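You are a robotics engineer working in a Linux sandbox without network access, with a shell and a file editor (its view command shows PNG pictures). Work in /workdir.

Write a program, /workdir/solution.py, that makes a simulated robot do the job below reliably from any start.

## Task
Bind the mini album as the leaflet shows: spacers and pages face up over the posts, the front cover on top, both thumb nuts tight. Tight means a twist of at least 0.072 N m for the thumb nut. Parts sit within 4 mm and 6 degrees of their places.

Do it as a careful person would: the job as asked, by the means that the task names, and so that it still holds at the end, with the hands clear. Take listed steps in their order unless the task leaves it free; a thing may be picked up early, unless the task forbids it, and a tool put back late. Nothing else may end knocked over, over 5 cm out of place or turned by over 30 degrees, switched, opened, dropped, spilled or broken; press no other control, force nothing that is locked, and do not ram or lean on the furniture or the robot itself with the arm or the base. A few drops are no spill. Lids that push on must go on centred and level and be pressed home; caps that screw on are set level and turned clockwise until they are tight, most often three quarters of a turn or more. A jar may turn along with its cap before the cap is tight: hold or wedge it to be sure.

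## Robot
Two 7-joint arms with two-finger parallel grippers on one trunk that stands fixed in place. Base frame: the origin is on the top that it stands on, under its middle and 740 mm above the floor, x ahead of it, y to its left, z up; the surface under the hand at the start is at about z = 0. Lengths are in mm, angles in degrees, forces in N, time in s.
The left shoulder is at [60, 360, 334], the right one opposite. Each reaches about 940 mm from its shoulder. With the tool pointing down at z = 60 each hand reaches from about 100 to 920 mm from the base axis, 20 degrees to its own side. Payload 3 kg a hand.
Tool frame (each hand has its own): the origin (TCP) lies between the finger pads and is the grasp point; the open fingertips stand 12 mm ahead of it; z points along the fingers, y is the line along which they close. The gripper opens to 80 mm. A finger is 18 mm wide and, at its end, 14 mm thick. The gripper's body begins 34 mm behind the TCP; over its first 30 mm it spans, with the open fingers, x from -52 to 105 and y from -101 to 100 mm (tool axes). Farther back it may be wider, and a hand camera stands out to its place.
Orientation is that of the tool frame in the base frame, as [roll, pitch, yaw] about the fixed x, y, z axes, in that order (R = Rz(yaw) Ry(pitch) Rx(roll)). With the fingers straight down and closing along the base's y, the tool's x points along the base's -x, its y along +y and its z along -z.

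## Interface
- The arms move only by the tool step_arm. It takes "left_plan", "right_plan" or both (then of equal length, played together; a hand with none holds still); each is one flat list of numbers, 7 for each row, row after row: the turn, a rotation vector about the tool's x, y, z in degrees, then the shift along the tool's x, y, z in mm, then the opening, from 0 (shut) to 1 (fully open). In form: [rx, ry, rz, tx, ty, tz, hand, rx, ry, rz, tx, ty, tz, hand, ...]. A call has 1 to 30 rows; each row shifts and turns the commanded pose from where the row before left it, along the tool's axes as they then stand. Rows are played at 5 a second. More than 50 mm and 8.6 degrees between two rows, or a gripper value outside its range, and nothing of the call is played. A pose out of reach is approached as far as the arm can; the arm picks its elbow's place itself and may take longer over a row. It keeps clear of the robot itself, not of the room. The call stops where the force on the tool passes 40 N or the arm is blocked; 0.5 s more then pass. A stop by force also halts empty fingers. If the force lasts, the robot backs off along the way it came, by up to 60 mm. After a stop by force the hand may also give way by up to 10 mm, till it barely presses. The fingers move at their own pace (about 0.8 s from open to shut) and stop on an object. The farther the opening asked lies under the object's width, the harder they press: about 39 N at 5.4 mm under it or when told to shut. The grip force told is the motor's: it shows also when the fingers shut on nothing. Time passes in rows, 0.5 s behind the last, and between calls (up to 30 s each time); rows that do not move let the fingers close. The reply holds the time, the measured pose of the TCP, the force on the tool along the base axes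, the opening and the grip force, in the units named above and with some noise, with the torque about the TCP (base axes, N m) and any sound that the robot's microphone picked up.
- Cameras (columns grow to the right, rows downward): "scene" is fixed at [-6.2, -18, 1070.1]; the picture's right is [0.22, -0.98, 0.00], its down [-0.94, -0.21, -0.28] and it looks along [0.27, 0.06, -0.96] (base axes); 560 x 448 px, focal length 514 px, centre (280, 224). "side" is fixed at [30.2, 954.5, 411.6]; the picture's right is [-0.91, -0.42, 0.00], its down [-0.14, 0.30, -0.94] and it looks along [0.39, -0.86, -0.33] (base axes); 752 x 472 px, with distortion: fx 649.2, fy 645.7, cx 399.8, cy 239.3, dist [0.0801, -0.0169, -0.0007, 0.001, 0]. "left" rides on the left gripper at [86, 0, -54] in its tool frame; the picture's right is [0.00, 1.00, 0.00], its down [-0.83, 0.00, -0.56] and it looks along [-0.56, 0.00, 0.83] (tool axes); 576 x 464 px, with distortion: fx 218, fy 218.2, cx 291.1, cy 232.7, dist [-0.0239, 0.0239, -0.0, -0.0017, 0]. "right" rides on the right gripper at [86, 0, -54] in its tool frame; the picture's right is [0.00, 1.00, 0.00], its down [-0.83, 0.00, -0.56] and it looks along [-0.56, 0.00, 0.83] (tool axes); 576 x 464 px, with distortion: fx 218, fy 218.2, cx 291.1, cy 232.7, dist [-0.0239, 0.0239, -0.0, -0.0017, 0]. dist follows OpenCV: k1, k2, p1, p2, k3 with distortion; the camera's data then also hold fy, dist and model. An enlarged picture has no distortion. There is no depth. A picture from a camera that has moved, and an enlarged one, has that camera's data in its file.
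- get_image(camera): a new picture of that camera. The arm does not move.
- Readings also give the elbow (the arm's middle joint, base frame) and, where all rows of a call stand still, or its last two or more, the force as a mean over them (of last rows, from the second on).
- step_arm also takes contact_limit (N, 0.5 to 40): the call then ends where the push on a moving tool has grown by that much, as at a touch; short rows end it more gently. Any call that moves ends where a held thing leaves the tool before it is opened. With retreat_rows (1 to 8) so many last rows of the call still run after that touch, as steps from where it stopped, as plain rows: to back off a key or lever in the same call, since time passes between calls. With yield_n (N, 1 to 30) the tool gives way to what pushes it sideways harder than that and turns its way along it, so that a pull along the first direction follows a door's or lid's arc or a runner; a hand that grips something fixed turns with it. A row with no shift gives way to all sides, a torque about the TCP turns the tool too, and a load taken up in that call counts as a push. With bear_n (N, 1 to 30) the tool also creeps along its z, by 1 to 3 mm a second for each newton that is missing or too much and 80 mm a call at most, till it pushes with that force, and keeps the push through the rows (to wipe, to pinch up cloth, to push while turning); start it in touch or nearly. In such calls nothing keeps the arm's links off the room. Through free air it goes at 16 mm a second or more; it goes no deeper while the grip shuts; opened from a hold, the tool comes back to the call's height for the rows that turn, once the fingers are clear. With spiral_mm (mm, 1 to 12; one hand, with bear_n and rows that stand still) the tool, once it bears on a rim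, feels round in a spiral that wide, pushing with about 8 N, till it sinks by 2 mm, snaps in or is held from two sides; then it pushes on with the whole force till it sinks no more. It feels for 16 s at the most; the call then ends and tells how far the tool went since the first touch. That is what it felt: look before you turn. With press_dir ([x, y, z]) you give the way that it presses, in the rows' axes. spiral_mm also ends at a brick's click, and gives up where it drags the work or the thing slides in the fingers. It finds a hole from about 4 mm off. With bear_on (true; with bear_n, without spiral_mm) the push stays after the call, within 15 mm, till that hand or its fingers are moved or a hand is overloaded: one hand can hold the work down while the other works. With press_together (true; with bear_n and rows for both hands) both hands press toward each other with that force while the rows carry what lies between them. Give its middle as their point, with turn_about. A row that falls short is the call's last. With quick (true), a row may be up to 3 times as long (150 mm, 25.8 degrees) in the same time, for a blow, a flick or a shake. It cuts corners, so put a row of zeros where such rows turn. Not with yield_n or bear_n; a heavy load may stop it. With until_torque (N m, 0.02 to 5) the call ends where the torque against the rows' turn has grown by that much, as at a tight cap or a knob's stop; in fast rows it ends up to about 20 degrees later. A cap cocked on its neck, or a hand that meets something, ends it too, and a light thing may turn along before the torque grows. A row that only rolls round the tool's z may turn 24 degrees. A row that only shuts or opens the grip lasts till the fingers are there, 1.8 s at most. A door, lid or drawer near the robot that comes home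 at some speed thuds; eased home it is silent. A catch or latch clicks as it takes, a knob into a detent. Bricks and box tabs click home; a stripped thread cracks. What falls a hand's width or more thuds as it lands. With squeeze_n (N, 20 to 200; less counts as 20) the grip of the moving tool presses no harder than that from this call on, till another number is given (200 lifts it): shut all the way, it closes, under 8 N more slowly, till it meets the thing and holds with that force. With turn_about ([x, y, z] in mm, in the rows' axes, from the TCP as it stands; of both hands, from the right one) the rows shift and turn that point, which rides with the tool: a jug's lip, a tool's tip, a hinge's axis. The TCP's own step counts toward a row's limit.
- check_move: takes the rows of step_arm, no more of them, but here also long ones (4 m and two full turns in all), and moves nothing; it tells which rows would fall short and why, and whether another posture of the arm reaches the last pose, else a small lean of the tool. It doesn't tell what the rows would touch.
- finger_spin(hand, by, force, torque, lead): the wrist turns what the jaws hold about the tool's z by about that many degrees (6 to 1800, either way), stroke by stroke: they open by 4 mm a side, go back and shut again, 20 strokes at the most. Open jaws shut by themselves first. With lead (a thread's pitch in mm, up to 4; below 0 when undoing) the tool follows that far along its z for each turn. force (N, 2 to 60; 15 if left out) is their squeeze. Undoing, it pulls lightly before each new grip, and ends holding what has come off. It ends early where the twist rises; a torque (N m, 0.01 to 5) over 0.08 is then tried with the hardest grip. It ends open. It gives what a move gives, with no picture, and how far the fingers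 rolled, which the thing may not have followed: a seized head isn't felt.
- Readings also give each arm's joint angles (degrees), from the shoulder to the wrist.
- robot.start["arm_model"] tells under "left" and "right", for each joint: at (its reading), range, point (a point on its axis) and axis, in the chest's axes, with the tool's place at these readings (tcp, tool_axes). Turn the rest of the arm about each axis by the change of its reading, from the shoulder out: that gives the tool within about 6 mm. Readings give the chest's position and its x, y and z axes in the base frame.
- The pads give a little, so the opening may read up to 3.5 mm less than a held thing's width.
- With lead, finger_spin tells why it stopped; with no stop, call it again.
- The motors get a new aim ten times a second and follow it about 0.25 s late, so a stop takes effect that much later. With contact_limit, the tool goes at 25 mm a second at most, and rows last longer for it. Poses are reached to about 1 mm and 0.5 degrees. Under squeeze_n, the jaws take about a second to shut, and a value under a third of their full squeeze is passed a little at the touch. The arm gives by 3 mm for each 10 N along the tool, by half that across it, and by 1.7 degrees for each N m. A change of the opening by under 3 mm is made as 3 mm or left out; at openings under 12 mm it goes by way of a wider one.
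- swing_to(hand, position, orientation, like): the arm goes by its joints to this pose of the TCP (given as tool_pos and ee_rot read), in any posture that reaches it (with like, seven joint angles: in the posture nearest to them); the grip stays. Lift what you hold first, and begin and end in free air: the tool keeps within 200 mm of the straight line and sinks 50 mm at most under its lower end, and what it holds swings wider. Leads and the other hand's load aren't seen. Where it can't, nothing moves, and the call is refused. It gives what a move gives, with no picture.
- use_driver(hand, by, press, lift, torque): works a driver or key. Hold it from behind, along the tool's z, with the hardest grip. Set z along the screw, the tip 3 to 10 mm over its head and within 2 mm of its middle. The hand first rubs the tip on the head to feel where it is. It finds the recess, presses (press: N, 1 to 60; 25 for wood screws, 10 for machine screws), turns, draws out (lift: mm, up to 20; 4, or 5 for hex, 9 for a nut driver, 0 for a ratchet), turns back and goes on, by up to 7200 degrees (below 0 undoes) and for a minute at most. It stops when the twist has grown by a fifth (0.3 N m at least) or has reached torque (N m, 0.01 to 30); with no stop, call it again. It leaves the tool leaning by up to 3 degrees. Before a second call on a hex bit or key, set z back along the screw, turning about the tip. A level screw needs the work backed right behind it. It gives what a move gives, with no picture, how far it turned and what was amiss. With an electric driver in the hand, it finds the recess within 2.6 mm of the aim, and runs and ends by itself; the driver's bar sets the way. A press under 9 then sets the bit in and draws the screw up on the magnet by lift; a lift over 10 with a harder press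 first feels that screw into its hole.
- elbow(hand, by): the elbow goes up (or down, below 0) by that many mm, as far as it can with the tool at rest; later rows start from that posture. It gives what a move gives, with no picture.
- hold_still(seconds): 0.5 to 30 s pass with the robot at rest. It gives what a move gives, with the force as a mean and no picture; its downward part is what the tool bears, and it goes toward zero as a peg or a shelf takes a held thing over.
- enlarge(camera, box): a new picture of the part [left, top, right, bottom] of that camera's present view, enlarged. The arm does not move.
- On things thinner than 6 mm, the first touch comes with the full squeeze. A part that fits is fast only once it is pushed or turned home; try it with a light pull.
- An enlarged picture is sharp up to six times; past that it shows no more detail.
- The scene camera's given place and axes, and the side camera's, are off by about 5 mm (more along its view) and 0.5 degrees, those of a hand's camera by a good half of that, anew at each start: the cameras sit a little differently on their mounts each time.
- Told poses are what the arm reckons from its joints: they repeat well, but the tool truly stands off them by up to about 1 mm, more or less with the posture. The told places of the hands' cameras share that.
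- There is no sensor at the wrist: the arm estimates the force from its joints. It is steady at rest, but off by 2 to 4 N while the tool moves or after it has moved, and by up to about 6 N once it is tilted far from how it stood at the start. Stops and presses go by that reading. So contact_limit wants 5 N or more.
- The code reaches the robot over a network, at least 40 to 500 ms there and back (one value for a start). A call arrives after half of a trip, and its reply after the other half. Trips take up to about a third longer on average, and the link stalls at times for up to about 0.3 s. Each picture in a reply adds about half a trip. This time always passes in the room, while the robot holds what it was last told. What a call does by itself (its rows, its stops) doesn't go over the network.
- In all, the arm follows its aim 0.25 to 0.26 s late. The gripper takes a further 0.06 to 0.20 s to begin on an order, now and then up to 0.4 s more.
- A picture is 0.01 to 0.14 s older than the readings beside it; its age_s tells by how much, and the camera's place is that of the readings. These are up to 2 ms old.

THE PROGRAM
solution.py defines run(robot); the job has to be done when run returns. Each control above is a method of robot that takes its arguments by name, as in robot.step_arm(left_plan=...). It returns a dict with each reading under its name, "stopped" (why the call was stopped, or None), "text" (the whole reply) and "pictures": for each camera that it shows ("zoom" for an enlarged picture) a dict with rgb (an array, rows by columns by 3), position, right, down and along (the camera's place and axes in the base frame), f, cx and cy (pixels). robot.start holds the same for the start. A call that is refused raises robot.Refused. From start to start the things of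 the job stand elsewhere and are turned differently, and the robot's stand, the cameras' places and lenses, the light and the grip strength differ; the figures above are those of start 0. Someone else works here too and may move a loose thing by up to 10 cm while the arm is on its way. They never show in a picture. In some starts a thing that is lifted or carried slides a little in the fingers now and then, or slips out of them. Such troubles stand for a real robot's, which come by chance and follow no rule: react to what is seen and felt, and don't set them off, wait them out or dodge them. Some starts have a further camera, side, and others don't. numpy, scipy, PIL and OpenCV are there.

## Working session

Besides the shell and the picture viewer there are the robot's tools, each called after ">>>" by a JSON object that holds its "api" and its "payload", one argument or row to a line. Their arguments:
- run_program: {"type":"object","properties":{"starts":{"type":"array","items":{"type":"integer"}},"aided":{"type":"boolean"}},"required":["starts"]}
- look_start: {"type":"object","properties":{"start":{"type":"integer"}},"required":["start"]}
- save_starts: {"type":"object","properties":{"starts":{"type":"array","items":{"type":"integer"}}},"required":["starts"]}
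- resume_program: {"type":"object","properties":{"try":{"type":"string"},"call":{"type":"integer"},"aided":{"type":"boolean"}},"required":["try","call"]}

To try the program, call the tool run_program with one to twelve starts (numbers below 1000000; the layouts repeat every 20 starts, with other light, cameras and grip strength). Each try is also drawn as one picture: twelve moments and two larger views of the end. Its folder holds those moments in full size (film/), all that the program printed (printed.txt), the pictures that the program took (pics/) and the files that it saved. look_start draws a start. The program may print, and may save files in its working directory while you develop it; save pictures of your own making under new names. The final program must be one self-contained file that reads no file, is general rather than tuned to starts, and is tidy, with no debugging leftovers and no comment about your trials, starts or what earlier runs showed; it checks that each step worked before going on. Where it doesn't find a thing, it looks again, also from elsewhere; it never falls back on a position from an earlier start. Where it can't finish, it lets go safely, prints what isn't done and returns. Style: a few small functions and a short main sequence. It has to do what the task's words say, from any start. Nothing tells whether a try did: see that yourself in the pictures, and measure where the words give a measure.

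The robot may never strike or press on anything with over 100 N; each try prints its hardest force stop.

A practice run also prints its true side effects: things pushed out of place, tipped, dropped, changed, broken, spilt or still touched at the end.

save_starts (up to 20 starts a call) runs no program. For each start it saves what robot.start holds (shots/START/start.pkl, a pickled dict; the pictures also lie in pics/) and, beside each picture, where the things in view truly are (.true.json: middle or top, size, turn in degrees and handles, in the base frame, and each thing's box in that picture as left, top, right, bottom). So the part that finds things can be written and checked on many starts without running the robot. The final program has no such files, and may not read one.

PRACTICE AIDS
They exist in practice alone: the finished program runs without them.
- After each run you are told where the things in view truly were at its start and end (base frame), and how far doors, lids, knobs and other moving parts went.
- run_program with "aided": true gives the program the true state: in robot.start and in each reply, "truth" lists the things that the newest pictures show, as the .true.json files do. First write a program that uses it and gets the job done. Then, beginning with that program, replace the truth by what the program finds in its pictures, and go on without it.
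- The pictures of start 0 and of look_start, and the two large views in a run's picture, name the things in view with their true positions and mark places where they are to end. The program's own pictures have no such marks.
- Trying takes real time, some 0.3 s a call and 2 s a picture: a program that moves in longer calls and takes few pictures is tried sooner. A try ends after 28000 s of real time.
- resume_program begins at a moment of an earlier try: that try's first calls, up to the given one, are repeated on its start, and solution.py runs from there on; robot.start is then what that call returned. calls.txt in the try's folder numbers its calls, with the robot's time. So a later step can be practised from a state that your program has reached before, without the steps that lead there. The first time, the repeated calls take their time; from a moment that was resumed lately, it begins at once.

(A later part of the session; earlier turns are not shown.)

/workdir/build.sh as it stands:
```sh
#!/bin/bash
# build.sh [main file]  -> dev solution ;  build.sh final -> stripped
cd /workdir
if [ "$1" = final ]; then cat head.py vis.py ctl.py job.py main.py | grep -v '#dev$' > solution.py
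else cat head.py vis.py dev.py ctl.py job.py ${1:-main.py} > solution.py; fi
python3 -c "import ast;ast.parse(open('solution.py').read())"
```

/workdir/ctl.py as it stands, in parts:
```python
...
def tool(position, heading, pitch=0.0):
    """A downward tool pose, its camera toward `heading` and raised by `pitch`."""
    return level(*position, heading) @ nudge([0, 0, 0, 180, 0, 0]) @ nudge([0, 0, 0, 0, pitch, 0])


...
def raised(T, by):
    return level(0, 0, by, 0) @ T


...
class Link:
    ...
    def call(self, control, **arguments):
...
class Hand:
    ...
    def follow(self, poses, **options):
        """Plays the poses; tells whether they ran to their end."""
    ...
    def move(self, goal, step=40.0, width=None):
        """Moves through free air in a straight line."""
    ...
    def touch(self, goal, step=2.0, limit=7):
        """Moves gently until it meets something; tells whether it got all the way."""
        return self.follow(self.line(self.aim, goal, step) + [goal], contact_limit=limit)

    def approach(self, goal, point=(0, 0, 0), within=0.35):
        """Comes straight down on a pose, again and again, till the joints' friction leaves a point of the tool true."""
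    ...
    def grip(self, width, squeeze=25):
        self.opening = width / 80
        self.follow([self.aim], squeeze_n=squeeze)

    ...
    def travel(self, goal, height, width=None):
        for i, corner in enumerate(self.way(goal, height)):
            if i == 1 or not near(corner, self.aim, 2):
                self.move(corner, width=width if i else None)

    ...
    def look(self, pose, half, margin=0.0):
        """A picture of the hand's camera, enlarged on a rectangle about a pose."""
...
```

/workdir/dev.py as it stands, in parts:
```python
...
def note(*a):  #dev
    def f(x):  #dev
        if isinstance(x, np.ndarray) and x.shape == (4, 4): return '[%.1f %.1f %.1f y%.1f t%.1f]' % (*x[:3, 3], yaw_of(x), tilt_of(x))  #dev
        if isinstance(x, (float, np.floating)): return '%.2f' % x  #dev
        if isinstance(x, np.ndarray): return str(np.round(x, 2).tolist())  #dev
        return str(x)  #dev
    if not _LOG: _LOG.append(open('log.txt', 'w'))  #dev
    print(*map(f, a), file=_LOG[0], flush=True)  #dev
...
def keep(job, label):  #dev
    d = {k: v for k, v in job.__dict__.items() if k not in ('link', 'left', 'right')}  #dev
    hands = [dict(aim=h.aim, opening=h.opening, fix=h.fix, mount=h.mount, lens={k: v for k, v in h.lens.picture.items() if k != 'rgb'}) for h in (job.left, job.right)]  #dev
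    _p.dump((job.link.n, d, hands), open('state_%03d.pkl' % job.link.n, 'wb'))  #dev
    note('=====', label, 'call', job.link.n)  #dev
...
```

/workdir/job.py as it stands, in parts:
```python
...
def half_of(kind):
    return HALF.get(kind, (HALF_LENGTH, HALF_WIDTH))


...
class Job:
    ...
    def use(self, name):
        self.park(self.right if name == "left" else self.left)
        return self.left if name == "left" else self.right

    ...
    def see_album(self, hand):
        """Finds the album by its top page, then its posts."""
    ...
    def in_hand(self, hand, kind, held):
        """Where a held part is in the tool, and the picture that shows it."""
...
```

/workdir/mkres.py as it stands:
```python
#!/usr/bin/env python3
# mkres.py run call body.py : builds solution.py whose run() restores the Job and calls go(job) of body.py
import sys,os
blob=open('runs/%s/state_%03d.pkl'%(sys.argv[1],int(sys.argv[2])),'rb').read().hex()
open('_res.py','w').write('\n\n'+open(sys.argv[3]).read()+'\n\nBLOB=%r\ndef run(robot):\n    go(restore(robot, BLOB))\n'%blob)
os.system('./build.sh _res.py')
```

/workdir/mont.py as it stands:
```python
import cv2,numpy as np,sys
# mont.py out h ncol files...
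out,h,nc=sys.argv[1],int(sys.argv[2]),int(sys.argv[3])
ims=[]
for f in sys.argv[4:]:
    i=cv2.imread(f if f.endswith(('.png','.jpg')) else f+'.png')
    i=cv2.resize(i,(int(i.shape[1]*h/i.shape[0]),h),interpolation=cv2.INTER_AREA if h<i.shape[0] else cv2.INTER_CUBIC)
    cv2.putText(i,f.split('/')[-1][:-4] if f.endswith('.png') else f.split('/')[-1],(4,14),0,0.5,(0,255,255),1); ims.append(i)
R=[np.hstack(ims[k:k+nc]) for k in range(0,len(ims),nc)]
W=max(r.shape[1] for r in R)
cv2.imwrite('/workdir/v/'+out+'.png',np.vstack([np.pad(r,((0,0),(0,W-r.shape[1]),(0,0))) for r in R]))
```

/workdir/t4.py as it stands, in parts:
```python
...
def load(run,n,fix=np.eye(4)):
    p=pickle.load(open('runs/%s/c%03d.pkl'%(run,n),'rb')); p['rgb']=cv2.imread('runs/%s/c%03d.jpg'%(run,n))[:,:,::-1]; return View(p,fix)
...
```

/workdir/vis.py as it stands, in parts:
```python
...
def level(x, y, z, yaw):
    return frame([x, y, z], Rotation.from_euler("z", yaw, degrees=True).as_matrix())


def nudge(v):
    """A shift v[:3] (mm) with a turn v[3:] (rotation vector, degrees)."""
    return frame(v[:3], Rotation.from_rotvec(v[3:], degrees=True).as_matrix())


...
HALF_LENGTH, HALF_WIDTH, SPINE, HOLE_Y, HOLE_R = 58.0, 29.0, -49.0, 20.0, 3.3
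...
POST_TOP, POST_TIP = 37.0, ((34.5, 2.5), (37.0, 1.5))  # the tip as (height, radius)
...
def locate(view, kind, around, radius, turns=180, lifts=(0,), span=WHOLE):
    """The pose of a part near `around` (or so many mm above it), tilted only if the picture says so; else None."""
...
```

```bash
cd /workdir && cat > b5.py <<'E'
def go(job):
    hand = job.use("right")
    part = job.places["nut"][0]
    part = level(*part[:3,3],0)
    hand.travel(tool([*part[:2,3], 60], 180, 34), 90, width=35)
    a = locate(hand.look(part, half_of("nut"), 18), "nut", part, 20)
    hand.move(tool([*part[:2,3], 55], 180, 0))
    b = locate(hand.look(part, half_of("nut"), 18), "nut", part, 20)
    part = level(*a[:2,3], 18, 0)
    hand.approach(tool([*part[:2,3], 6+2.5+12], 180))
    hand.grip(0)
    held = np.linalg.inv(hand.pose) @ part
    note('held', held)
    hand.move(raised(hand.aim, 40), 15)
    held2, view = job.in_hand(hand, "nut", held)
    note('held', held2)
    post = job.album @ level(SPINE, HOLE_Y, 0, 0)
    hand.travel(tool([post[0,3]+20, post[1,3], 85], 180), 70)
    job.see_album(hand)
    post = job.album @ level(SPINE, HOLE_Y, 0, 0)
    job.held = held
    keep(job, 'over')
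    hand.approach(tool([*post[:2,3], post[2,3] + POST_TOP + 1.5 + 14.5], 180))
    hand.look(raised(post, 35), (15,15), 10)
    hand.touch(raised(hand.aim, -9), step=1)
    hand.look(raised(post, 35), (15,15), 10)
    keep(job, 'on')
    r = job.link.call("finger_spin", hand="right", by=1800, force=15, torque=0.1, lead=0.8)
    print(r["text"])
    hand.aim = hand.pose
    hand.look(raised(post, 35), (60,60), 10)
E
python3 mkres.py 021_start5 284 b5.py
```

```text
(no output)
```

>>> {"api": "resume_program", "payload": {
  "try": "021_start5",
  "call": 284
}}

```text
start 5: the program ran to its end; ended at 754 s after 24 calls; force stops 0; side effects: none; picture: runs/022_start5/film.png
truly, at the start (base frame, mm): album back cover middle [332.0, 113.0, 18.0], turned 77.0 degrees; spacer strip middle [189.0, -83.0, 16.0], turned -89.0 degrees; pink album page middle [306.0, 357.0, 17.0], turned -94.0 degrees; spacer strip middle [191.0, -133.0, 16.0], turned -89.0 degrees; yellow album page middle [291.0, -145.0, 17.0], turned -89.0 degrees; spacer strip middle [192.0, -183.0, 16.0], turned -89.0 degrees; green album page middle [410.0, 425.0, 17.0], turned -94.0 degrees; spacer strip middle [193.0, -233.0, 16.0], turned -89.0 degrees; blue album page middle [209.0, 408.0, 17.0], turned -94.0 degrees; spacer strip middle [194.0, -283.0, 16.0], turned -89.0 degrees; album front cover middle [391.0, -158.0, 16.0], turned -89.0 degrees; thumb nut middle [294.0, -271.0, 12.0], turned 91.0 degrees; thumb nut middle [371.0, -284.0, 12.0], turned -79.0 degrees; mini album leaflet middle [591.0, 93.0, 133.0], turned -89.0 degrees
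truly, at the end (base frame, mm): album back cover middle [320.0, 208.0, 18.0], turned 142.0 degrees; spacer strip middle [359.0, 178.0, 4.0], turned 142.0 degrees; pink album page middle [317.0, 212.0, 8.0], turned 142.0 degrees; spacer strip middle [359.0, 179.0, 9.0], turned 142.0 degrees; yellow album page middle [318.0, 212.0, 13.0], turned 141.0 degrees; spacer strip middle [359.0, 179.0, 14.0], turned 142.0 degrees; green album page middle [317.0, 211.0, 18.0], turned 142.0 degrees; spacer strip middle [359.0, 179.0, 19.0], turned 142.0 degrees; blue album page middle [317.0, 212.0, 23.0], turned 141.0 degrees; spacer strip middle [359.0, 179.0, 24.0], turned 141.0 degrees; album front cover middle [321.0, 209.0, 27.0], turned 142.0 degrees; thumb nut middle [347.0, 163.0, 38.0], turned -78.0 degrees; mini album leaflet middle [591.0, 93.0, 133.0], turned -89.0 degrees; mini album parts board middle [309.0, 406.0, 7.0], turned -94.0 degrees; mini album parts board middle [292.0, -191.0, 7.0], turned -89.0 degrees
time: 753.4
left_tool_pos: [419.9, 500.1, 400.1]
left_ee_rot: [179.8, -0.2, -160.0]
left_force: [-1.6, 2.9, -0.2]
left_mean force: [-1.62, 2.95, -0.26]
left_ft_torque: [-0.33, -0.29, -0.03]
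left_width: 70.1
left_finger_force: 0.1
left_joint angles: [-23.1, -31.0, 1.6, 138.9, 0.6, 72.3, -1.9]
left_elbow: [-24.0, 322.0, 647.1]
right_tool_pos: [347.6, 162.2, 45.3]
right_ee_rot: [179.8, -0.4, -170.9]
right_force: [-0.5, 1.4, -1.2]
right_mean force: [-0.36, 1.15, -1.13]
right_ft_torque: [-0.13, -0.04, -0.01]
right_width: 24.5
right_finger_force: 0.0
right_joint angles: [61.5, 34.8, -0.3, 115.8, 1.2, 29.5, 51.0]
right_elbow: [178.9, -142.1, 546.9]
chest position: [0.1, -0.1, 333.9]
chest axes: [[1.0, 0.0, 0.0], [0.0, 1.0, 0.0], [0.0, 0.0, 1.0]]
fingers rolled: 890.0
strokes: 6
```

```bash
cd /workdir && r=$(ls -t runs | head -1); cut -c1-330 runs/$r/log.txt; python3 mont.py m 330 4 runs/$r/c*.jpg
```

```text
#285 step_arm L  [328.2, 129.7, 119.8] [0.1, 1.3, -1.5] 70.10 0.10 -0.07 [9, -6, 34, 164, 9, 22, -56]
#286 step_arm L  [420.0, 500.2, 399.9] [-0.4, 1.4, 1.0] 70.10 0.00 -0.03 [-35, -32, 12, 139, 6, 73, -7]
#287 swing_to L  [419.8, 500.3, 400.2] [-0.3, 2.6, -0.2] 70.10 0.00 -0.05 [-23, -31, 2, 139, 1, 72, -2]
#288 step_arm R  [299.0, -265.7, 89.4] [-0.8, 2.1, -1.6] 35.00 0.00 0.25 [9, 2, 7, 160, 11, 52, 7]
#289 step_arm R  [298.8, -265.9, 59.3] [-0.8, 2.3, -1.1] 35.00 0.20 0.31 [9, 8, 7, 158, 11, 47, 6]
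#290 enlarge R 
   locate nut None score 1 agree 0.37 [296.8 -269.6 25.7 y-0.0 t0.0]
   locate nut None score 1 agree 0.32 [297.5 -269.6 24.3 y-0.0 t3.2]
   locate nut 0 score 0.97 agree 0.98 [294.1 -271.9 19.9 y-0.0 t0.0]
   locate nut 0 score 0.97 agree 0.93 [294.1 -272.0 19.8 y-0.0 t0.6]
#291 step_arm R  [298.6, -266.1, 55.1] [-0.2, 1.1, -1.2] 35.00 0.00 0.13 [125, 32, -75, 170, 88, 30, -36]
#292 enlarge R 
   locate nut None score 1 agree 0.25 [304.1 -266.3 15.4 y0.0 t0.0]
   locate nut None score 1 agree 0.23 [304.5 -266.3 14.9 y0.0 t1.4]
   locate nut 0 score 0.92 agree 0.90 [294.0 -271.6 19.1 y0.0 t0.0]
   locate nut 0 score 0.92 agree 0.93 [293.6 -271.6 19.0 y-0.0 t3.8]
#293 step_arm R  [293.2, -272.6, 20.0] [-1.6, 0.8, -0.5] 35.00 0.00 0.12 [113, 38, -60, 167, 103, 33, -46]
  approach miss [0.91, 0.65, 0.5]
#294 step_arm R  [293.8, -271.8, 20.4] [-0.9, -0.3, -2.2] 35.00 0.00 0.05 [112, 38, -60, 167, 102, 33, -46]
  approach miss [0.31, -0.15, 0.1]
#295 step_arm R {'squeeze_n': 25} [293.8, -271.8, 20.4] [-0.9, -0.3, -2.2] 14.30 23.90 0.05 [112, 38, -60, 167, 102, 33, -46]
held [-0.3 -0.1 2.4 y-179.9 t179.8]
#296 step_arm R  [294.0, -271.7, 60.7] [-1.4, 0.4, -1.7] 14.30 24.00 0.06 [128, 28, -79, 172, 86, 27, -36]
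#297 enlarge R 
   locate nut None score 1 agree 0.69 [295.4 -272.8 58.7 y0.0 t0.0]
   locate nut None score 1 agree 0.70 [295.4 -272.5 58.2 y0.0 t4.2]
   locate nut 0 score 0.90 agree 0.67 [295.3 -272.8 58.7 y0.0 t0.0]
   locate nut 0 score 0.90 agree 0.75 [295.3 -272.4 58.2 y0.1 t4.1]
  in hand change [1.0 -0.6 -0.1 y0.1 t4.1]
held [-1.3 -0.7 2.5 y-179.9 t176.2]
#298 step_arm R  [293.8, -271.5, 69.5] [-1.4, 0.9, -0.6] 14.30 24.30 0.05 [133, 28, -85, 173, 82, 28, -32]
#299 step_arm R  [362.5, 163.0, 82.7] [-0.6, 1.1, -1.6] 14.30 23.90 0.14 [113, 53, -58, 111, 58, 52, 25]
#300 step_arm R  [366.9, 163.2, 85.2] [0.7, 0.2, -1.2] 14.30 23.80 0.07 [113, 53, -58, 110, 58, 53, 25]
#301 enlarge R 
   locate front None score 1 agree 0.70 [328.2 112.7 28.7 y-89.5 t0.0]
   locate front None score 1 agree 0.73 [327.1 112.3 32.7 y-89.5 t4.5]
   locate front 0 score 0.95 agree 0.70 [328.2 112.7 28.7 y-89.5 t0.0]
   locate front 0 score 0.95 agree 0.73 [327.1 112.3 32.7 y-89.5 t4.5]
  posts 0.88 [-0.0 0.6 0.0 y0.0 t0.0] album [328.8 112.7 -0.3 y-89.5 t0.0]
===== over call 301
#302 step_arm R  [348.7, 161.7, 53.0] [-0.1, 1.1, -1.2] 14.30 23.90 0.26 [111, 52, -52, 112, 58, 47, 26]
  approach miss [-0.3, 0.19, -0.27]
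#303 step_arm R  [348.6, 162.0, 52.8] [0.4, -1.3, -1.1] 14.30 24.30 0.21 [111, 52, -52, 112, 57, 47, 26]
  approach miss [-0.2, -0.11, -0.07]
#304 enlarge R 
#305 step_arm R {'contact_limit': 7} [348.8, 161.8, 47.6] [0.8, -0.8, -1.1] 14.30 24.30 0.19 [110, 52, -51, 112, 58, 47, 26] stopped in row 10 (right hand): the force on the tool changed by as much as was asked; the commanded pose now lies on the row's line, as far along as the tool got
#306 enlarge R 
===== on call 306
#307 finger_spin R {'by': 1800, 'force': 15, 'torque': 0.1, 'lead': 0.8} [347.6, 162.2, 45.3] [-0.5, 1.4, -1.2] 24.50 0.00 -0.01 [62, 35, 0, 116, 1, 30, 51] fingers rolled: 890.0 strokes: 6
#308 enlarge R 
```

View /workdir/v/m.png

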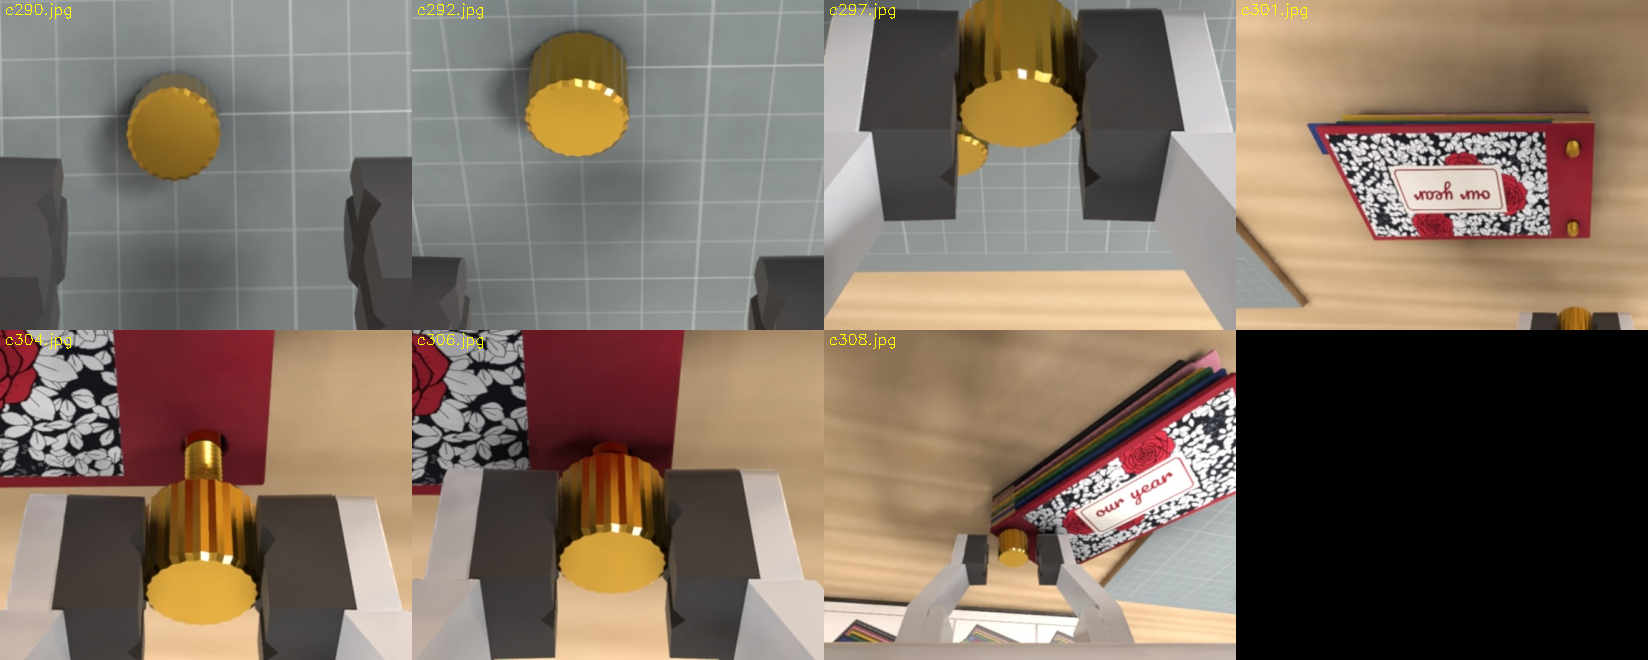

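View /workdir/runs/022_start5/film.png

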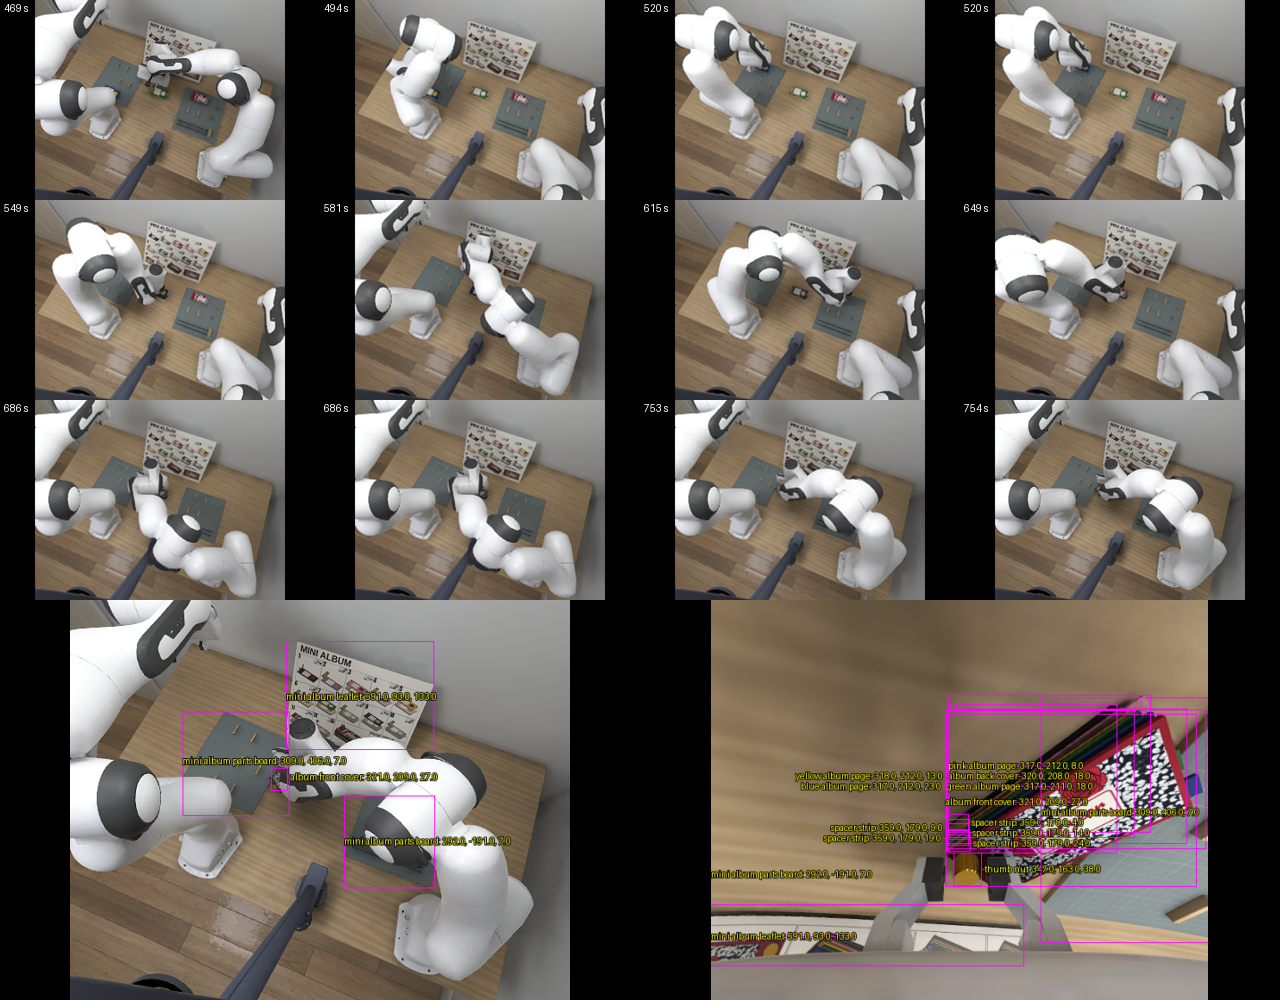

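```bash
cd /workdir && cat > b6.py <<'E'
def tell(job):
    r = job.link.call("get_image", camera="right")
    note('   TRUE', [(t['name'][-9:], t['centre'], t['yaw'], t['foot_top_z']) for t in r['truth'] if 'nut' in t['name'] or 'front' in t['name']])
def go(job):
    hand = job.right
    tell(job)
    for i in range(9):
        r = job.link.call("finger_spin", hand="right", by=120, force=15, torque=0.1, lead=0.8)
        tell(job)
E
python3 mkres.py 022_start5 306 b6.py
```

```text
(no output)
```

>>> {"api": "resume_program", "payload": {
  "try": "022_start5",
  "call": 306,
  "aided": true
}}

```text
start 5: the program ran to its end; ended at 871 s after 19 calls; force stops 0; side effects: none; picture: runs/023_start5/film.png
truly, at the start (base frame, mm): album back cover middle [332.0, 113.0, 18.0], turned 77.0 degrees; spacer strip middle [189.0, -83.0, 16.0], turned -89.0 degrees; pink album page middle [306.0, 357.0, 17.0], turned -94.0 degrees; spacer strip middle [191.0, -133.0, 16.0], turned -89.0 degrees; yellow album page middle [291.0, -145.0, 17.0], turned -89.0 degrees; spacer strip middle [192.0, -183.0, 16.0], turned -89.0 degrees; green album page middle [410.0, 425.0, 17.0], turned -94.0 degrees; spacer strip middle [193.0, -233.0, 16.0], turned -89.0 degrees; blue album page middle [209.0, 408.0, 17.0], turned -94.0 degrees; spacer strip middle [194.0, -283.0, 16.0], turned -89.0 degrees; album front cover middle [391.0, -158.0, 16.0], turned -89.0 degrees; thumb nut middle [294.0, -271.0, 12.0], turned 91.0 degrees; thumb nut middle [371.0, -284.0, 12.0], turned -79.0 degrees; mini album leaflet middle [591.0, 93.0, 133.0], turned -89.0 degrees
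truly, at the end (base frame, mm): album back cover middle [321.0, 205.0, 18.0], turned 143.0 degrees; spacer strip middle [360.0, 176.0, 5.0], turned 142.0 degrees; pink album page middle [318.0, 209.0, 8.0], turned 142.0 degrees; spacer strip middle [360.0, 176.0, 9.0], turned 142.0 degrees; yellow album page middle [318.0, 209.0, 13.0], turned 142.0 degrees; spacer strip middle [360.0, 176.0, 14.0], turned 143.0 degrees; green album page middle [318.0, 208.0, 18.0], turned 143.0 degrees; spacer strip middle [361.0, 176.0, 19.0], turned 143.0 degrees; blue album page middle [318.0, 208.0, 23.0], turned 143.0 degrees; spacer strip middle [360.0, 176.0, 24.0], turned 143.0 degrees; album front cover middle [321.0, 206.0, 27.0], turned 143.0 degrees; thumb nut middle [348.0, 160.0, 37.0], turned 96.0 degrees; thumb nut middle [371.0, -284.0, 12.0], turned -79.0 degrees; mini album leaflet middle [591.0, 93.0, 133.0], turned -89.0 degrees; mini album parts board middle [309.0, 406.0, 7.0], turned -94.0 degrees; mini album parts board middle [292.0, -191.0, 7.0], turned -89.0 degrees
```

```bash
cd /workdir && r=$(ls -t runs | head -1); grep -v get_image runs/$r/log.txt | sed "s/{'by.*}//" | cut -c1-330
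```

```text
   TRUE [('ont cover', [329.0, 113.0, 27.0], -90.0, [25.0, 29.0]), ('thumb nut', [349.0, 162.0, 39.0], 91.0, [33.0, 45.0]), ('thumb nut', [371.0, -284.0, 12.0], -79.0, [6.0, 18.0])]
#308 finger_spin R  [348.1, 161.8, 47.0] [-0.7, -0.6, -0.8] 24.50 0.10 0.10 [73, 35, -12, 116, 14, 31, -8] fingers rolled: 120.0 strokes: 3
   TRUE [('ont cover', [325.0, 113.0, 27.0], -94.0, [25.0, 29.0]), ('thumb nut', [348.0, 161.0, 39.0], -28.0, [33.0, 45.0]), ('thumb nut', [371.0, -284.0, 12.0], -79.0, [6.0, 18.0])]
#310 finger_spin R  [347.5, 162.3, 46.7] [-1.6, 0.0, -2.1] 24.50 0.10 0.13 [84, 38, -23, 115, 26, 33, 104] fingers rolled: 120.0 strokes: 2
   TRUE [('ont cover', [301.0, 141.0, 27.0], -133.0, [25.0, 29.0]), ('thumb nut', [348.0, 163.0, 39.0], -148.0, [33.0, 45.0]), ('thumb nut', [371.0, -284.0, 12.0], -79.0, [6.0, 18.0])]
#312 finger_spin R  [348.0, 162.2, 46.5] [-0.8, -0.2, -2.2] 24.50 0.00 0.00 [80, 37, -18, 115, 21, 32, 107] fingers rolled: 120.0 strokes: 2
   TRUE [('ont cover', [297.0, 150.0, 27.0], -144.0, [25.0, 29.0]), ('thumb nut', [348.0, 163.0, 39.0], 92.0, [33.0, 45.0]), ('thumb nut', [371.0, -284.0, 12.0], -79.0, [6.0, 18.0])]
#314 finger_spin R  [348.2, 162.7, 46.1] [0.0, -0.3, -0.9] 24.50 0.00 0.12 [78, 36, -16, 115, 19, 31, 108] fingers rolled: 120.0 strokes: 2
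   TRUE [('ont cover', [296.0, 154.0, 27.0], -149.0, [25.0, 29.0]), ('thumb nut', [348.0, 162.0, 38.0], -28.0, [32.0, 44.0]), ('thumb nut', [371.0, -284.0, 12.0], -79.0, [6.0, 18.0])]
#316 finger_spin R  [348.6, 161.3, 45.2] [-0.6, 0.6, -2.4] 24.50 0.00 0.14 [76, 36, -15, 116, 18, 30, 109] fingers rolled: 120.0 strokes: 2
   TRUE [('ont cover', [296.0, 159.0, 27.0], -156.0, [25.0, 29.0]), ('thumb nut', [349.0, 162.0, 38.0], -148.0, [32.0, 44.0]), ('thumb nut', [371.0, -284.0, 12.0], -79.0, [6.0, 18.0])]
#318 finger_spin R  [347.6, 162.5, 45.1] [-0.7, 0.3, -1.6] 24.50 0.20 0.10 [75, 36, -14, 116, 16, 30, 110] fingers rolled: 120.0 strokes: 2
   TRUE [('ont cover', [298.0, 179.0, 27.0], -176.0, [25.0, 29.0]), ('thumb nut', [348.0, 162.0, 38.0], 94.0, [32.0, 44.0]), ('thumb nut', [371.0, -284.0, 12.0], -79.0, [6.0, 18.0])]
#320 finger_spin R  [346.9, 161.6, 44.2] [-0.4, 1.4, -0.5] 24.50 0.10 -0.01 [74, 36, -12, 116, 16, 29, 110] fingers rolled: 120.0 strokes: 2
   TRUE [('ont cover', [303.0, 189.0, 27.0], 170.0, [25.0, 29.0]), ('thumb nut', [348.0, 161.0, 38.0], -25.0, [32.0, 44.0]), ('thumb nut', [371.0, -284.0, 12.0], -79.0, [6.0, 18.0])]
#322 finger_spin R  [347.3, 161.0, 43.7] [-0.7, -0.9, -2.4] 24.50 0.00 0.08 [74, 36, -12, 116, 15, 29, 111] fingers rolled: 120.0 strokes: 2
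   TRUE [('ont cover', [313.0, 201.0, 27.0], 153.0, [25.0, 29.0]), ('thumb nut', [348.0, 161.0, 38.0], -144.0, [32.0, 44.0]), ('thumb nut', [371.0, -284.0, 12.0], -79.0, [6.0, 18.0])]
#324 finger_spin R  [347.6, 160.0, 43.2] [-0.2, -0.9, -0.9] 24.50 0.10 0.15 [73, 36, -11, 116, 14, 29, 112] fingers rolled: 120.0 strokes: 2
   TRUE [('ont cover', [321.0, 206.0, 27.0], 143.0, [26.0, 29.0]), ('thumb nut', [348.0, 160.0, 37.0], 96.0, [31.0, 43.0]), ('thumb nut', [371.0, -284.0, 12.0], -79.0, [6.0, 18.0])]
```

```bash
cd /workdir && cat > b6.py <<'E'
def tell(job):
    r = job.link.call("get_image", camera="right")
    note('   TRUE', [(t['name'][-5:], t['centre'], t['yaw']) for t in r['truth'] if t['centre'][1]>0 and ('nut' in t['name'] or 'front' in t['name'])])
def go(job):
    hand = job.right
    tell(job)
    xy = hand.aim[:2,3].copy(); z = hand.aim[2,3]
    hand.grip(24)
    for i in range(9):
        h = 180 + 170
        hand.move(tool([*xy, z], 180+60)); hand.move(tool([*xy, z], h))
        hand.grip(0, 200)
        if i == 6: keep(job,'late')
        for k in range(3):
            hand.follow([hand.aim @ nudge([0,0,0,0,0,18*j]) for j in (1,2,3,4,5,5)], bear_n=15)
            hand.aim = hand.pose
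        hand.grip(24)
        tell(job)
        z -= 0.6
        hand.move(tool([*xy, z], 180))
E
python3 mkres.py 022_start5 306 b6.py
```

```text
(no output)
```

>>> {"api": "resume_program", "payload": {
  "try": "022_start5",
  "call": 306,
  "aided": true
}}

```text
start 5: the program ran to its end; ended at 879 s after 86 calls; force stops 9, the hardest at 40 N; side effects: pressed on the robot itself with the arm or base; picture: runs/024_start5/film.png
truly, at the start (base frame, mm): album back cover middle [332.0, 113.0, 18.0], turned 77.0 degrees; spacer strip middle [189.0, -83.0, 16.0], turned -89.0 degrees; pink album page middle [306.0, 357.0, 17.0], turned -94.0 degrees; spacer strip middle [191.0, -133.0, 16.0], turned -89.0 degrees; yellow album page middle [291.0, -145.0, 17.0], turned -89.0 degrees; spacer strip middle [192.0, -183.0, 16.0], turned -89.0 degrees; green album page middle [410.0, 425.0, 17.0], turned -94.0 degrees; spacer strip middle [193.0, -233.0, 16.0], turned -89.0 degrees; blue album page middle [209.0, 408.0, 17.0], turned -94.0 degrees; spacer strip middle [194.0, -283.0, 16.0], turned -89.0 degrees; album front cover middle [391.0, -158.0, 16.0], turned -89.0 degrees; thumb nut middle [294.0, -271.0, 12.0], turned 91.0 degrees; thumb nut middle [371.0, -284.0, 12.0], turned -79.0 degrees; mini album leaflet middle [591.0, 93.0, 133.0], turned -89.0 degrees
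truly, at the end (base frame, mm): album back cover middle [287.0, 165.0, 18.0], turned -83.0 degrees; spacer strip middle [282.0, 214.0, 4.0], turned -84.0 degrees; pink album page middle [287.0, 161.0, 8.0], turned -84.0 degrees; spacer strip middle [282.0, 214.0, 9.0], turned -84.0 degrees; yellow album page middle [287.0, 161.0, 13.0], turned -84.0 degrees; spacer strip middle [282.0, 214.0, 14.0], turned -84.0 degrees; green album page middle [288.0, 161.0, 18.0], turned -83.0 degrees; spacer strip middle [281.0, 214.0, 19.0], turned -83.0 degrees; blue album page middle [286.0, 161.0, 23.0], turned -85.0 degrees; spacer strip middle [281.0, 214.0, 24.0], turned -85.0 degrees; album front cover middle [285.0, 165.0, 27.0], turned -85.0 degrees; thumb nut middle [302.0, 216.0, 39.0], turned 89.0 degrees; mini album leaflet middle [591.0, 93.0, 133.0], turned -89.0 degrees; mini album parts board middle [309.0, 406.0, 7.0], turned -94.0 degrees; mini album parts board middle [292.0, -191.0, 7.0], turned -89.0 degrees
```

```bash
cd /workdir && r=$(ls -t runs | head -1); grep -E "bear|TRUE|200\}|sound|==" runs/$r/log.txt | sed "s/step_arm R//" | cut -c1-230
```

```text
   TRUE [('cover', [329.0, 113.0, 27.0], -90.0), ('b nut', [349.0, 162.0, 39.0], 91.0)]
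#311  {'squeeze_n': 200} [348.6, 162.0, 46.9] [0.1, 0.9, 0.4] 13.90 23.70 0.04 [87, 38, -25, 115, 29, 33, -128]
#312  {'bear_n': 15} [350.0, 163.4, 44.8] [-1.1, -1.8, 15.2] 14.30 24.00 0.09 [98, 44, -37, 113, 42, 38, -46]
#313  {'bear_n': 15} [350.8, 163.3, 41.7] [-0.7, -2.2, 14.4] 14.30 24.00 0.15 [106, 50, -46, 112, 54, 43, 38]
#314  {'bear_n': 15} [350.6, 162.1, 41.9] [-1.5, 1.2, -0.8] 13.90 23.80 0.17 [111, 54, -52, 111, 60, 47, 115] right hand out of reach, approached as far as the arm can: row 5 (row 5: the arm would meet the robot's body; short by 0
   TRUE [('cover', [332.0, 114.0, 27.0], -89.0), ('b nut', [351.0, 163.0, 39.0], -165.0)]
#320  {'squeeze_n': 200} [348.9, 162.3, 46.3] [-0.5, 1.1, -0.7] 14.30 24.00 0.11 [74, 36, -12, 116, 14, 30, -118] hardest press of base, trunk or arm so far: 189 N stops so far: 1
#321  {'bear_n': 15} [350.9, 164.2, 44.3] [1.7, 1.2, 14.9] 14.30 24.50 0.05 [87, 39, -26, 114, 30, 33, -39] hardest press of base, trunk or arm so far: 189 N stops so far: 1
#322  {'bear_n': 15} [351.5, 162.4, 44.1] [3.9, -4.2, 14.2] 14.30 24.40 0.15 [99, 44, -38, 113, 44, 38, 42] hardest press of base, trunk or arm so far: 189 N stops so far: 1
#323  {'bear_n': 15} [350.0, 162.2, 43.7] [-0.5, -2.5, 15.7] 14.30 24.20 0.10 [112, 54, -53, 111, 61, 48, 119] right hand out of reach, approached as far as the arm can: row 5 (row 5: the arm would meet the robot's body; short by 
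   TRUE [('cover', [331.0, 115.0, 27.0], -89.0), ('b nut', [350.0, 164.0, 38.0], -73.0)]
#330  {'squeeze_n': 200} [348.8, 162.1, 45.8] [-0.6, 1.7, -0.4] 0.00 18.10 0.03 [72, 35, -11, 116, 13, 30, -117] hardest press of base, trunk or arm so far: 189 N stops so far: 1
#331  {'bear_n': 15} [350.3, 163.7, 40.2] [-0.2, -2.5, 14.7] 0.00 18.30 0.14 [86, 39, -24, 114, 30, 32, -38] hardest press of base, trunk or arm so far: 189 N stops so far: 1
#332  {'bear_n': 15} [351.3, 164.4, 40.3] [0.6, -0.4, 13.9] 0.00 18.20 -0.03 [98, 44, -37, 112, 44, 38, 44] hardest press of base, trunk or arm so far: 189 N stops so far: 1
#333  {'bear_n': 15} [352.4, 160.6, 40.2] [0.4, 1.3, 1.9] 0.00 17.90 0.15 [110, 54, -51, 111, 60, 47, 117] right hand out of reach, approached as far as the arm can: row 5 (row 5: the arm would meet the robot's body; short by 0.0 
   TRUE [('cover', [350.0, 126.0, 27.0], -88.0), ('b nut', [369.0, 176.0, 38.0], 85.0)]
#339  {'squeeze_n': 200} [349.1, 161.8, 44.8] [-0.4, 1.1, -1.0] 0.00 18.50 0.03 [71, 35, -9, 115, 11, 30, -116] hardest press of base, trunk or arm so far: 246 N stops so far: 2
#340  {'bear_n': 15} [351.5, 163.0, 40.3] [4.7, -0.6, 12.6] 0.00 19.20 0.08 [85, 39, -23, 114, 28, 32, -37] hardest press of base, trunk or arm so far: 246 N stops so far: 2
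#341  {'bear_n': 15} [351.0, 162.5, 40.1] [1.0, -4.4, 16.3] 0.00 18.70 0.00 [97, 44, -36, 112, 42, 38, 44] hardest press of base, trunk or arm so far: 246 N stops so far: 2
#342  {'bear_n': 15} [350.2, 161.9, 39.3] [-1.3, -4.4, 12.9] 0.00 18.80 0.03 [111, 55, -52, 110, 61, 49, 120] right hand out of reach, approached as far as the arm can: row 5 (row 5: the arm would meet the robot's body; short by 0
   TRUE [('cover', [305.0, 171.0, 27.0], -89.0), ('b nut', [324.0, 220.0, 38.0], 85.0)]
#349  {'squeeze_n': 200} [348.4, 162.1, 44.6] [-1.1, 0.0, -2.6] 0.00 18.90 0.08 [73, 36, -11, 116, 14, 30, -118] hardest press of base, trunk or arm so far: 246 N stops so far: 2
#350  {'bear_n': 15} [349.4, 162.3, 17.4] [0.9, -1.3, 0.8] 0.00 18.80 0.13 [86, 42, -23, 113, 32, 30, -40] hardest press of base, trunk or arm so far: 246 N stops so far: 2
#351  {'bear_n': 15} [348.6, 161.2, 12.3] [-0.9, 1.9, -1.5] 0.00 0.10 -0.04 [87, 43, -25, 113, 34, 31, -29] hardest press of base, trunk or arm so far: 246 N stops so far: 3, the hardest at 40 N stopped in row 2 (right hand): the 
#352  {'bear_n': 15} [357.8, 159.4, 12.1] [14.5, -7.2, 17.0] 0.30 0.90 0.20 [98, 49, -37, 111, 49, 37, 52] hardest press of base, trunk or arm so far: 246 N stops so far: 3, the hardest at 40 N
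   TRUE [('cover', [291.0, 163.0, 27.0], -85.0), ('b nut', [307.0, 215.0, 39.0], 89.0)]
#359  {'squeeze_n': 200} [348.3, 161.5, 44.7] [-0.2, 1.9, -1.5] 0.00 18.60 -0.03 [66, 35, -4, 116, 5, 29, -112] hardest press of base, trunk or arm so far: 246 N stops so far: 3, the hardest at 40 N
#360  {'bear_n': 15} [348.8, 162.1, 12.2] [-3.8, -6.1, 11.7] 0.00 18.40 -0.04 [80, 41, -18, 113, 24, 29, -35] hardest press of base, trunk or arm so far: 246 N stops so far: 3, the hardest at 40 N
#361  {'bear_n': 15} [349.0, 162.1, 12.4] [-0.6, 1.4, -1.0] 0.30 0.10 0.01 [81, 42, -18, 113, 26, 29, -29] hardest press of base, trunk or arm so far: 246 N stops so far: 4, the hardest at 40 N stopped in row 2 (right hand): the f
#362  {'bear_n': 15} [350.2, 162.3, 12.4] [-1.0, 0.1, 0.2] 0.00 0.10 0.13 [82, 42, -20, 113, 27, 30, -23] hardest press of base, trunk or arm so far: 246 N stops so far: 5, the hardest at 40 N stopped in row 2 (right hand): the fo
   TRUE [('cover', [285.0, 165.0, 27.0], -85.0), ('b nut', [302.0, 216.0, 39.0], 89.0)]
#368  {'squeeze_n': 200} [348.6, 161.8, 43.4] [-0.6, -0.5, -2.2] 0.00 18.70 0.14 [62, 35, -1, 116, 1, 29, -110] hardest press of base, trunk or arm so far: 246 N stops so far: 5, the hardest at 40 N
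===== late call 368
#369  {'bear_n': 15} [349.0, 162.6, 12.3] [-2.9, -4.1, 16.4] 0.00 19.00 -0.10 [77, 41, -15, 114, 21, 28, -33] hardest press of base, trunk or arm so far: 246 N stops so far: 5, the hardest at 40 N
#370  {'bear_n': 15} [350.4, 162.5, 12.2] [-0.9, 2.1, -1.6] 9.90 0.10 0.02 [80, 42, -18, 113, 25, 29, -18] hardest press of base, trunk or arm so far: 246 N stops so far: 6, the hardest at 40 N stopped in row 3 (right hand): the f
#371  {'bear_n': 15} [351.6, 162.1, 12.1] [-1.4, -0.5, 0.9] 0.00 0.00 0.11 [82, 42, -20, 113, 27, 30, -6] hardest press of base, trunk or arm so far: 246 N stops so far: 7, the hardest at 40 N stopped in row 3 (right hand): the fo
   TRUE [('cover', [285.0, 165.0, 27.0], -85.0), ('b nut', [302.0, 216.0, 39.0], 89.0)]
#377  {'squeeze_n': 200} [348.5, 162.1, 43.8] [-0.6, -1.1, -0.5] 0.00 18.80 0.10 [59, 35, 2, 116, -2, 29, -107] hardest press of base, trunk or arm so far: 246 N stops so far: 7, the hardest at 40 N
#378  {'bear_n': 15} [349.1, 162.1, 12.2] [-1.7, -6.5, 15.0] 0.00 19.30 0.00 [74, 40, -12, 114, 18, 27, -30] hardest press of base, trunk or arm so far: 246 N stops so far: 7, the hardest at 40 N
#379  {'bear_n': 15} [350.2, 161.4, 12.4] [0.0, -0.9, -1.0] 0.00 0.10 0.07 [77, 41, -15, 114, 21, 28, -17] hardest press of base, trunk or arm so far: 246 N stops so far: 8, the hardest at 40 N stopped in row 3 (right hand): the f
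#380  {'bear_n': 15} [351.1, 160.6, 12.2] [-0.7, -1.1, 1.7] 0.00 0.10 0.11 [78, 41, -17, 113, 23, 29, -10] hardest press of base, trunk or arm so far: 246 N stops so far: 9, the hardest at 40 N stopped in row 2 (right hand): the f
   TRUE [('cover', [285.0, 165.0, 27.0], -85.0), ('b nut', [302.0, 216.0, 39.0], 89.0)]
#386  {'squeeze_n': 200} [347.7, 161.7, 42.8] [0.0, 0.4, -1.3] 0.00 18.70 0.05 [57, 35, 4, 116, -4, 29, -106] hardest press of base, trunk or arm so far: 246 N stops so far: 9, the hardest at 40 N
#387  {'bear_n': 15} [348.3, 161.3, 12.1] [-4.3, -8.0, 18.1] 0.00 19.00 0.11 [73, 40, -11, 114, 16, 27, -29] hardest press of base, trunk or arm so far: 246 N stops so far: 9, the hardest at 40 N
#388  {'bear_n': 15} [348.3, 161.7, 12.2] [0.1, 1.0, -0.9] 0.90 0.10 0.03 [74, 40, -12, 114, 16, 28, -26] hardest press of base, trunk or arm so far: 246 N stops so far: 10, the hardest at 40 N stopped in row 2 (right hand): the f
#389  {'bear_n': 15} [350.7, 163.5, 12.2] [0.3, 0.0, -1.5] 0.00 0.00 -0.04 [77, 41, -15, 113, 21, 28, -10] hardest press of base, trunk or arm so far: 246 N stops so far: 11, the hardest at 40 N stopped in row 3 (right hand): the 
   TRUE [('cover', [285.0, 165.0, 27.0], -85.0), ('b nut', [302.0, 216.0, 39.0], 89.0)]
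```

```bash
cd /workdir && r=024_start5; grep -E "^#(30[89]|31[0-9]|32[0-9]|33[3-8]) " runs/$r/log.txt | sed "s/step_arm R//; s/hardest press of base, trunk or arm so far/HP/" | cut -c1-420 | grep -v get_image; python3 - <<'E'
import pickle
d=pickle.load(open('/workdir/shots/5/start.pkl','rb'))
print(d['arm_model']['right'])
print(d['text'][-700:])
E
```

```text
#308  {'squeeze_n': 25} [348.4, 161.9, 47.7] [1.0, -0.4, -2.0] 24.20 0.10 0.19 [110, 52, -51, 112, 58, 47, 26]
#309   [348.5, 161.7, 48.1] [0.3, -1.6, -3.5] 24.20 0.10 0.08 [104, 46, -43, 112, 48, 41, -30]
#310   [348.7, 161.5, 46.9] [-0.5, -0.2, 0.6] 24.20 0.00 0.05 [87, 38, -25, 115, 29, 33, -128]
#311  {'squeeze_n': 200} [348.6, 162.0, 46.9] [0.1, 0.9, 0.4] 13.90 23.70 0.04 [87, 38, -25, 115, 29, 33, -128]
#312  {'bear_n': 15} [350.0, 163.4, 44.8] [-1.1, -1.8, 15.2] 14.30 24.00 0.09 [98, 44, -37, 113, 42, 38, -46]
#313  {'bear_n': 15} [350.8, 163.3, 41.7] [-0.7, -2.2, 14.4] 14.30 24.00 0.15 [106, 50, -46, 112, 54, 43, 38]
#314  {'bear_n': 15} [350.6, 162.1, 41.9] [-1.5, 1.2, -0.8] 13.90 23.80 0.17 [111, 54, -52, 111, 60, 47, 115] right hand out of reach, approached as far as the arm can: row 5 (row 5: the arm would meet the robot's body; short by 0.0 mm and 5.0 degrees) the right upper arm leant on something, up to 191 N HP: 189 N stops so far: 1 stopped in row 6 (right hand): the arm was blocked (upper arm on the robot's body); the c
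#315  {'squeeze_n': 25} [350.7, 161.9, 41.9] [-1.7, 0.6, -1.9] 24.20 0.10 0.20 [111, 54, -52, 111, 60, 47, 114] HP: 189 N stops so far: 1
#317   [348.6, 162.2, 46.6] [-0.4, 0.7, -1.6] 24.20 0.00 0.06 [102, 46, -41, 113, 46, 40, 31] HP: 189 N stops so far: 1
#318   [349.1, 162.1, 46.3] [-0.1, 2.4, -0.6] 24.20 0.10 0.05 [94, 41, -32, 114, 37, 35, -24] HP: 189 N stops so far: 1
#319   [349.1, 162.2, 46.3] [-0.8, 0.8, -1.1] 24.20 0.00 0.11 [74, 36, -12, 116, 14, 30, -118] HP: 189 N stops so far: 1
#320  {'squeeze_n': 200} [348.9, 162.3, 46.3] [-0.5, 1.1, -0.7] 14.30 24.00 0.11 [74, 36, -12, 116, 14, 30, -118] HP: 189 N stops so far: 1
#321  {'bear_n': 15} [350.9, 164.2, 44.3] [1.7, 1.2, 14.9] 14.30 24.50 0.05 [87, 39, -26, 114, 30, 33, -39] HP: 189 N stops so far: 1
#322  {'bear_n': 15} [351.5, 162.4, 44.1] [3.9, -4.2, 14.2] 14.30 24.40 0.15 [99, 44, -38, 113, 44, 38, 42] HP: 189 N stops so far: 1
#323  {'bear_n': 15} [350.0, 162.2, 43.7] [-0.5, -2.5, 15.7] 14.30 24.20 0.10 [112, 54, -53, 111, 61, 48, 119] right hand out of reach, approached as far as the arm can: row 5 (row 5: the arm would meet the robot's body; short by 0.0 mm and 5.0 degrees) HP: 189 N stops so far: 1
#324  {'squeeze_n': 25} [349.6, 162.3, 43.9] [-0.2, 0.4, -1.3] 24.20 0.10 0.02 [112, 54, -53, 111, 61, 48, 119] HP: 189 N stops so far: 1
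#326   [347.7, 161.6, 40.1] [0.1, -1.0, 0.3] 24.20 0.20 0.10 [101, 46, -40, 113, 46, 39, 32] HP: 189 N stops so far: 1
#327   [348.7, 161.6, 45.1] [-1.5, 0.1, -1.1] 24.20 0.10 -0.08 [102, 46, -41, 113, 47, 40, 31] HP: 189 N stops so far: 1
#328   [348.9, 162.1, 45.9] [-1.3, 0.4, -1.1] 24.20 0.10 0.08 [93, 41, -31, 114, 36, 35, -22] HP: 189 N stops so far: 1
#329   [348.8, 162.1, 45.9] [-1.1, 2.0, 0.1] 24.20 0.10 0.02 [72, 35, -11, 116, 13, 30, -117] HP: 189 N stops so far: 1
#333  {'bear_n': 15} [352.4, 160.6, 40.2] [0.4, 1.3, 1.9] 0.00 17.90 0.15 [110, 54, -51, 111, 60, 47, 117] right hand out of reach, approached as far as the arm can: row 5 (row 5: the arm would meet the robot's body; short by 0.0 mm and 5.0 degrees) the right upper arm leant on something, up to 259 N HP: 246 N stops so far: 2 stopped in row 6 (right hand): the arm was blocked (upper arm on the robot's body); the comm
#334  {'squeeze_n': 25} [352.4, 160.4, 40.3] [-0.3, 0.6, -2.0] 23.90 0.20 0.12 [110, 54, -51, 111, 60, 47, 117] HP: 246 N stops so far: 2
#336   [349.0, 161.6, 44.6] [0.6, -0.2, -1.5] 23.90 0.00 0.11 [100, 45, -39, 113, 45, 39, 32] HP: 246 N stops so far: 2
#337   [349.2, 161.7, 45.0] [-0.1, 0.4, -0.9] 23.90 0.10 0.00 [92, 40, -30, 114, 35, 35, -22] HP: 246 N stops so far: 2
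#338   [349.1, 161.8, 44.9] [-0.3, 1.2, -1.1] 23.90 0.00 0.04 [71, 35, -9, 115, 11, 30, -116] HP: 246 N stops so far: 2
{'at': [6.68, 7.73, 5.6, 113.34, -0.86, 59.0, 12.69], 'range': [[-164.0, 164.0], [-99.0, 99.0], [-164.0, 164.0], [6.0, 174.0], [-164.0, 164.0], [-33.0, 179.0], [-209.0, 119.0]], 'point': [[60.0, -360.0, 0.0], [60.0, -360.0, 0.0], [102.2, -355.1, 313.2], [182.1, -337.6, 302.1], [544.9, -257.2, 174.9], [544.9, -257.2, 174.9], [630.7, -237.9, 67.9]], 'axis': [[0.0, 0.0, 1.0], [-0.1163, 0.9932, 0.0], [0.1336, 0.0156, 0.9909], [-0.2118, 0.9772, 0.0131], [0.836, 0.1882, -0.5154], [-0.2194, 0.9756, 0.0003], [-0.0006, 0.0002, -1.0]], 'slides': [False, False, False, False, False, False, False], 'tcp': [630.6, -237.9, -32.1], 'tool_axes': [[-1.0, 0.0003, 0.0006], [0.0003, 1.0, 0.0002], [-0.0006, 0.0002, -1.0]]}
time: 0.0
left_tool_pos: [605.5, 268.3, 323.6]
left_ee_rot: [180.0, 0.0, 180.0]
left_force: [0.0, 0.0, 0.0]
left_ft_torque: [0.0, 0.0, 0.0]
left_width: 80.0
left_finger_force: 0.1
left_joint angles: [5.0, 1.4, 4.6, 118.0, -0.1, 60.5, 9.6]
left_elbow: [149.0, 345.9, 648.0]
right_tool_pos: [630.7, -237.8, 301.8]
right_ee_rot: [180.0, 0.0, 180.0]
right_force: [0.0, 0.0, 0.0]
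right_ft_torque: [0.0, 0.0, 0.0]
right_width: 80.0
right_finger_force: 0.0
right_joint angles: [6.7, 7.7, 5.6, 113.3, -0.9, 59.0, 12.7]
right_elbow: [182.1, -338.0, 635.9]
chest position: [0.1, -0.1, 333.9]
chest axes: [[1.0, 0.0, 0.0], [0.0, 1.0, 0.0], [0.0, 0.0, 1.0]]
```

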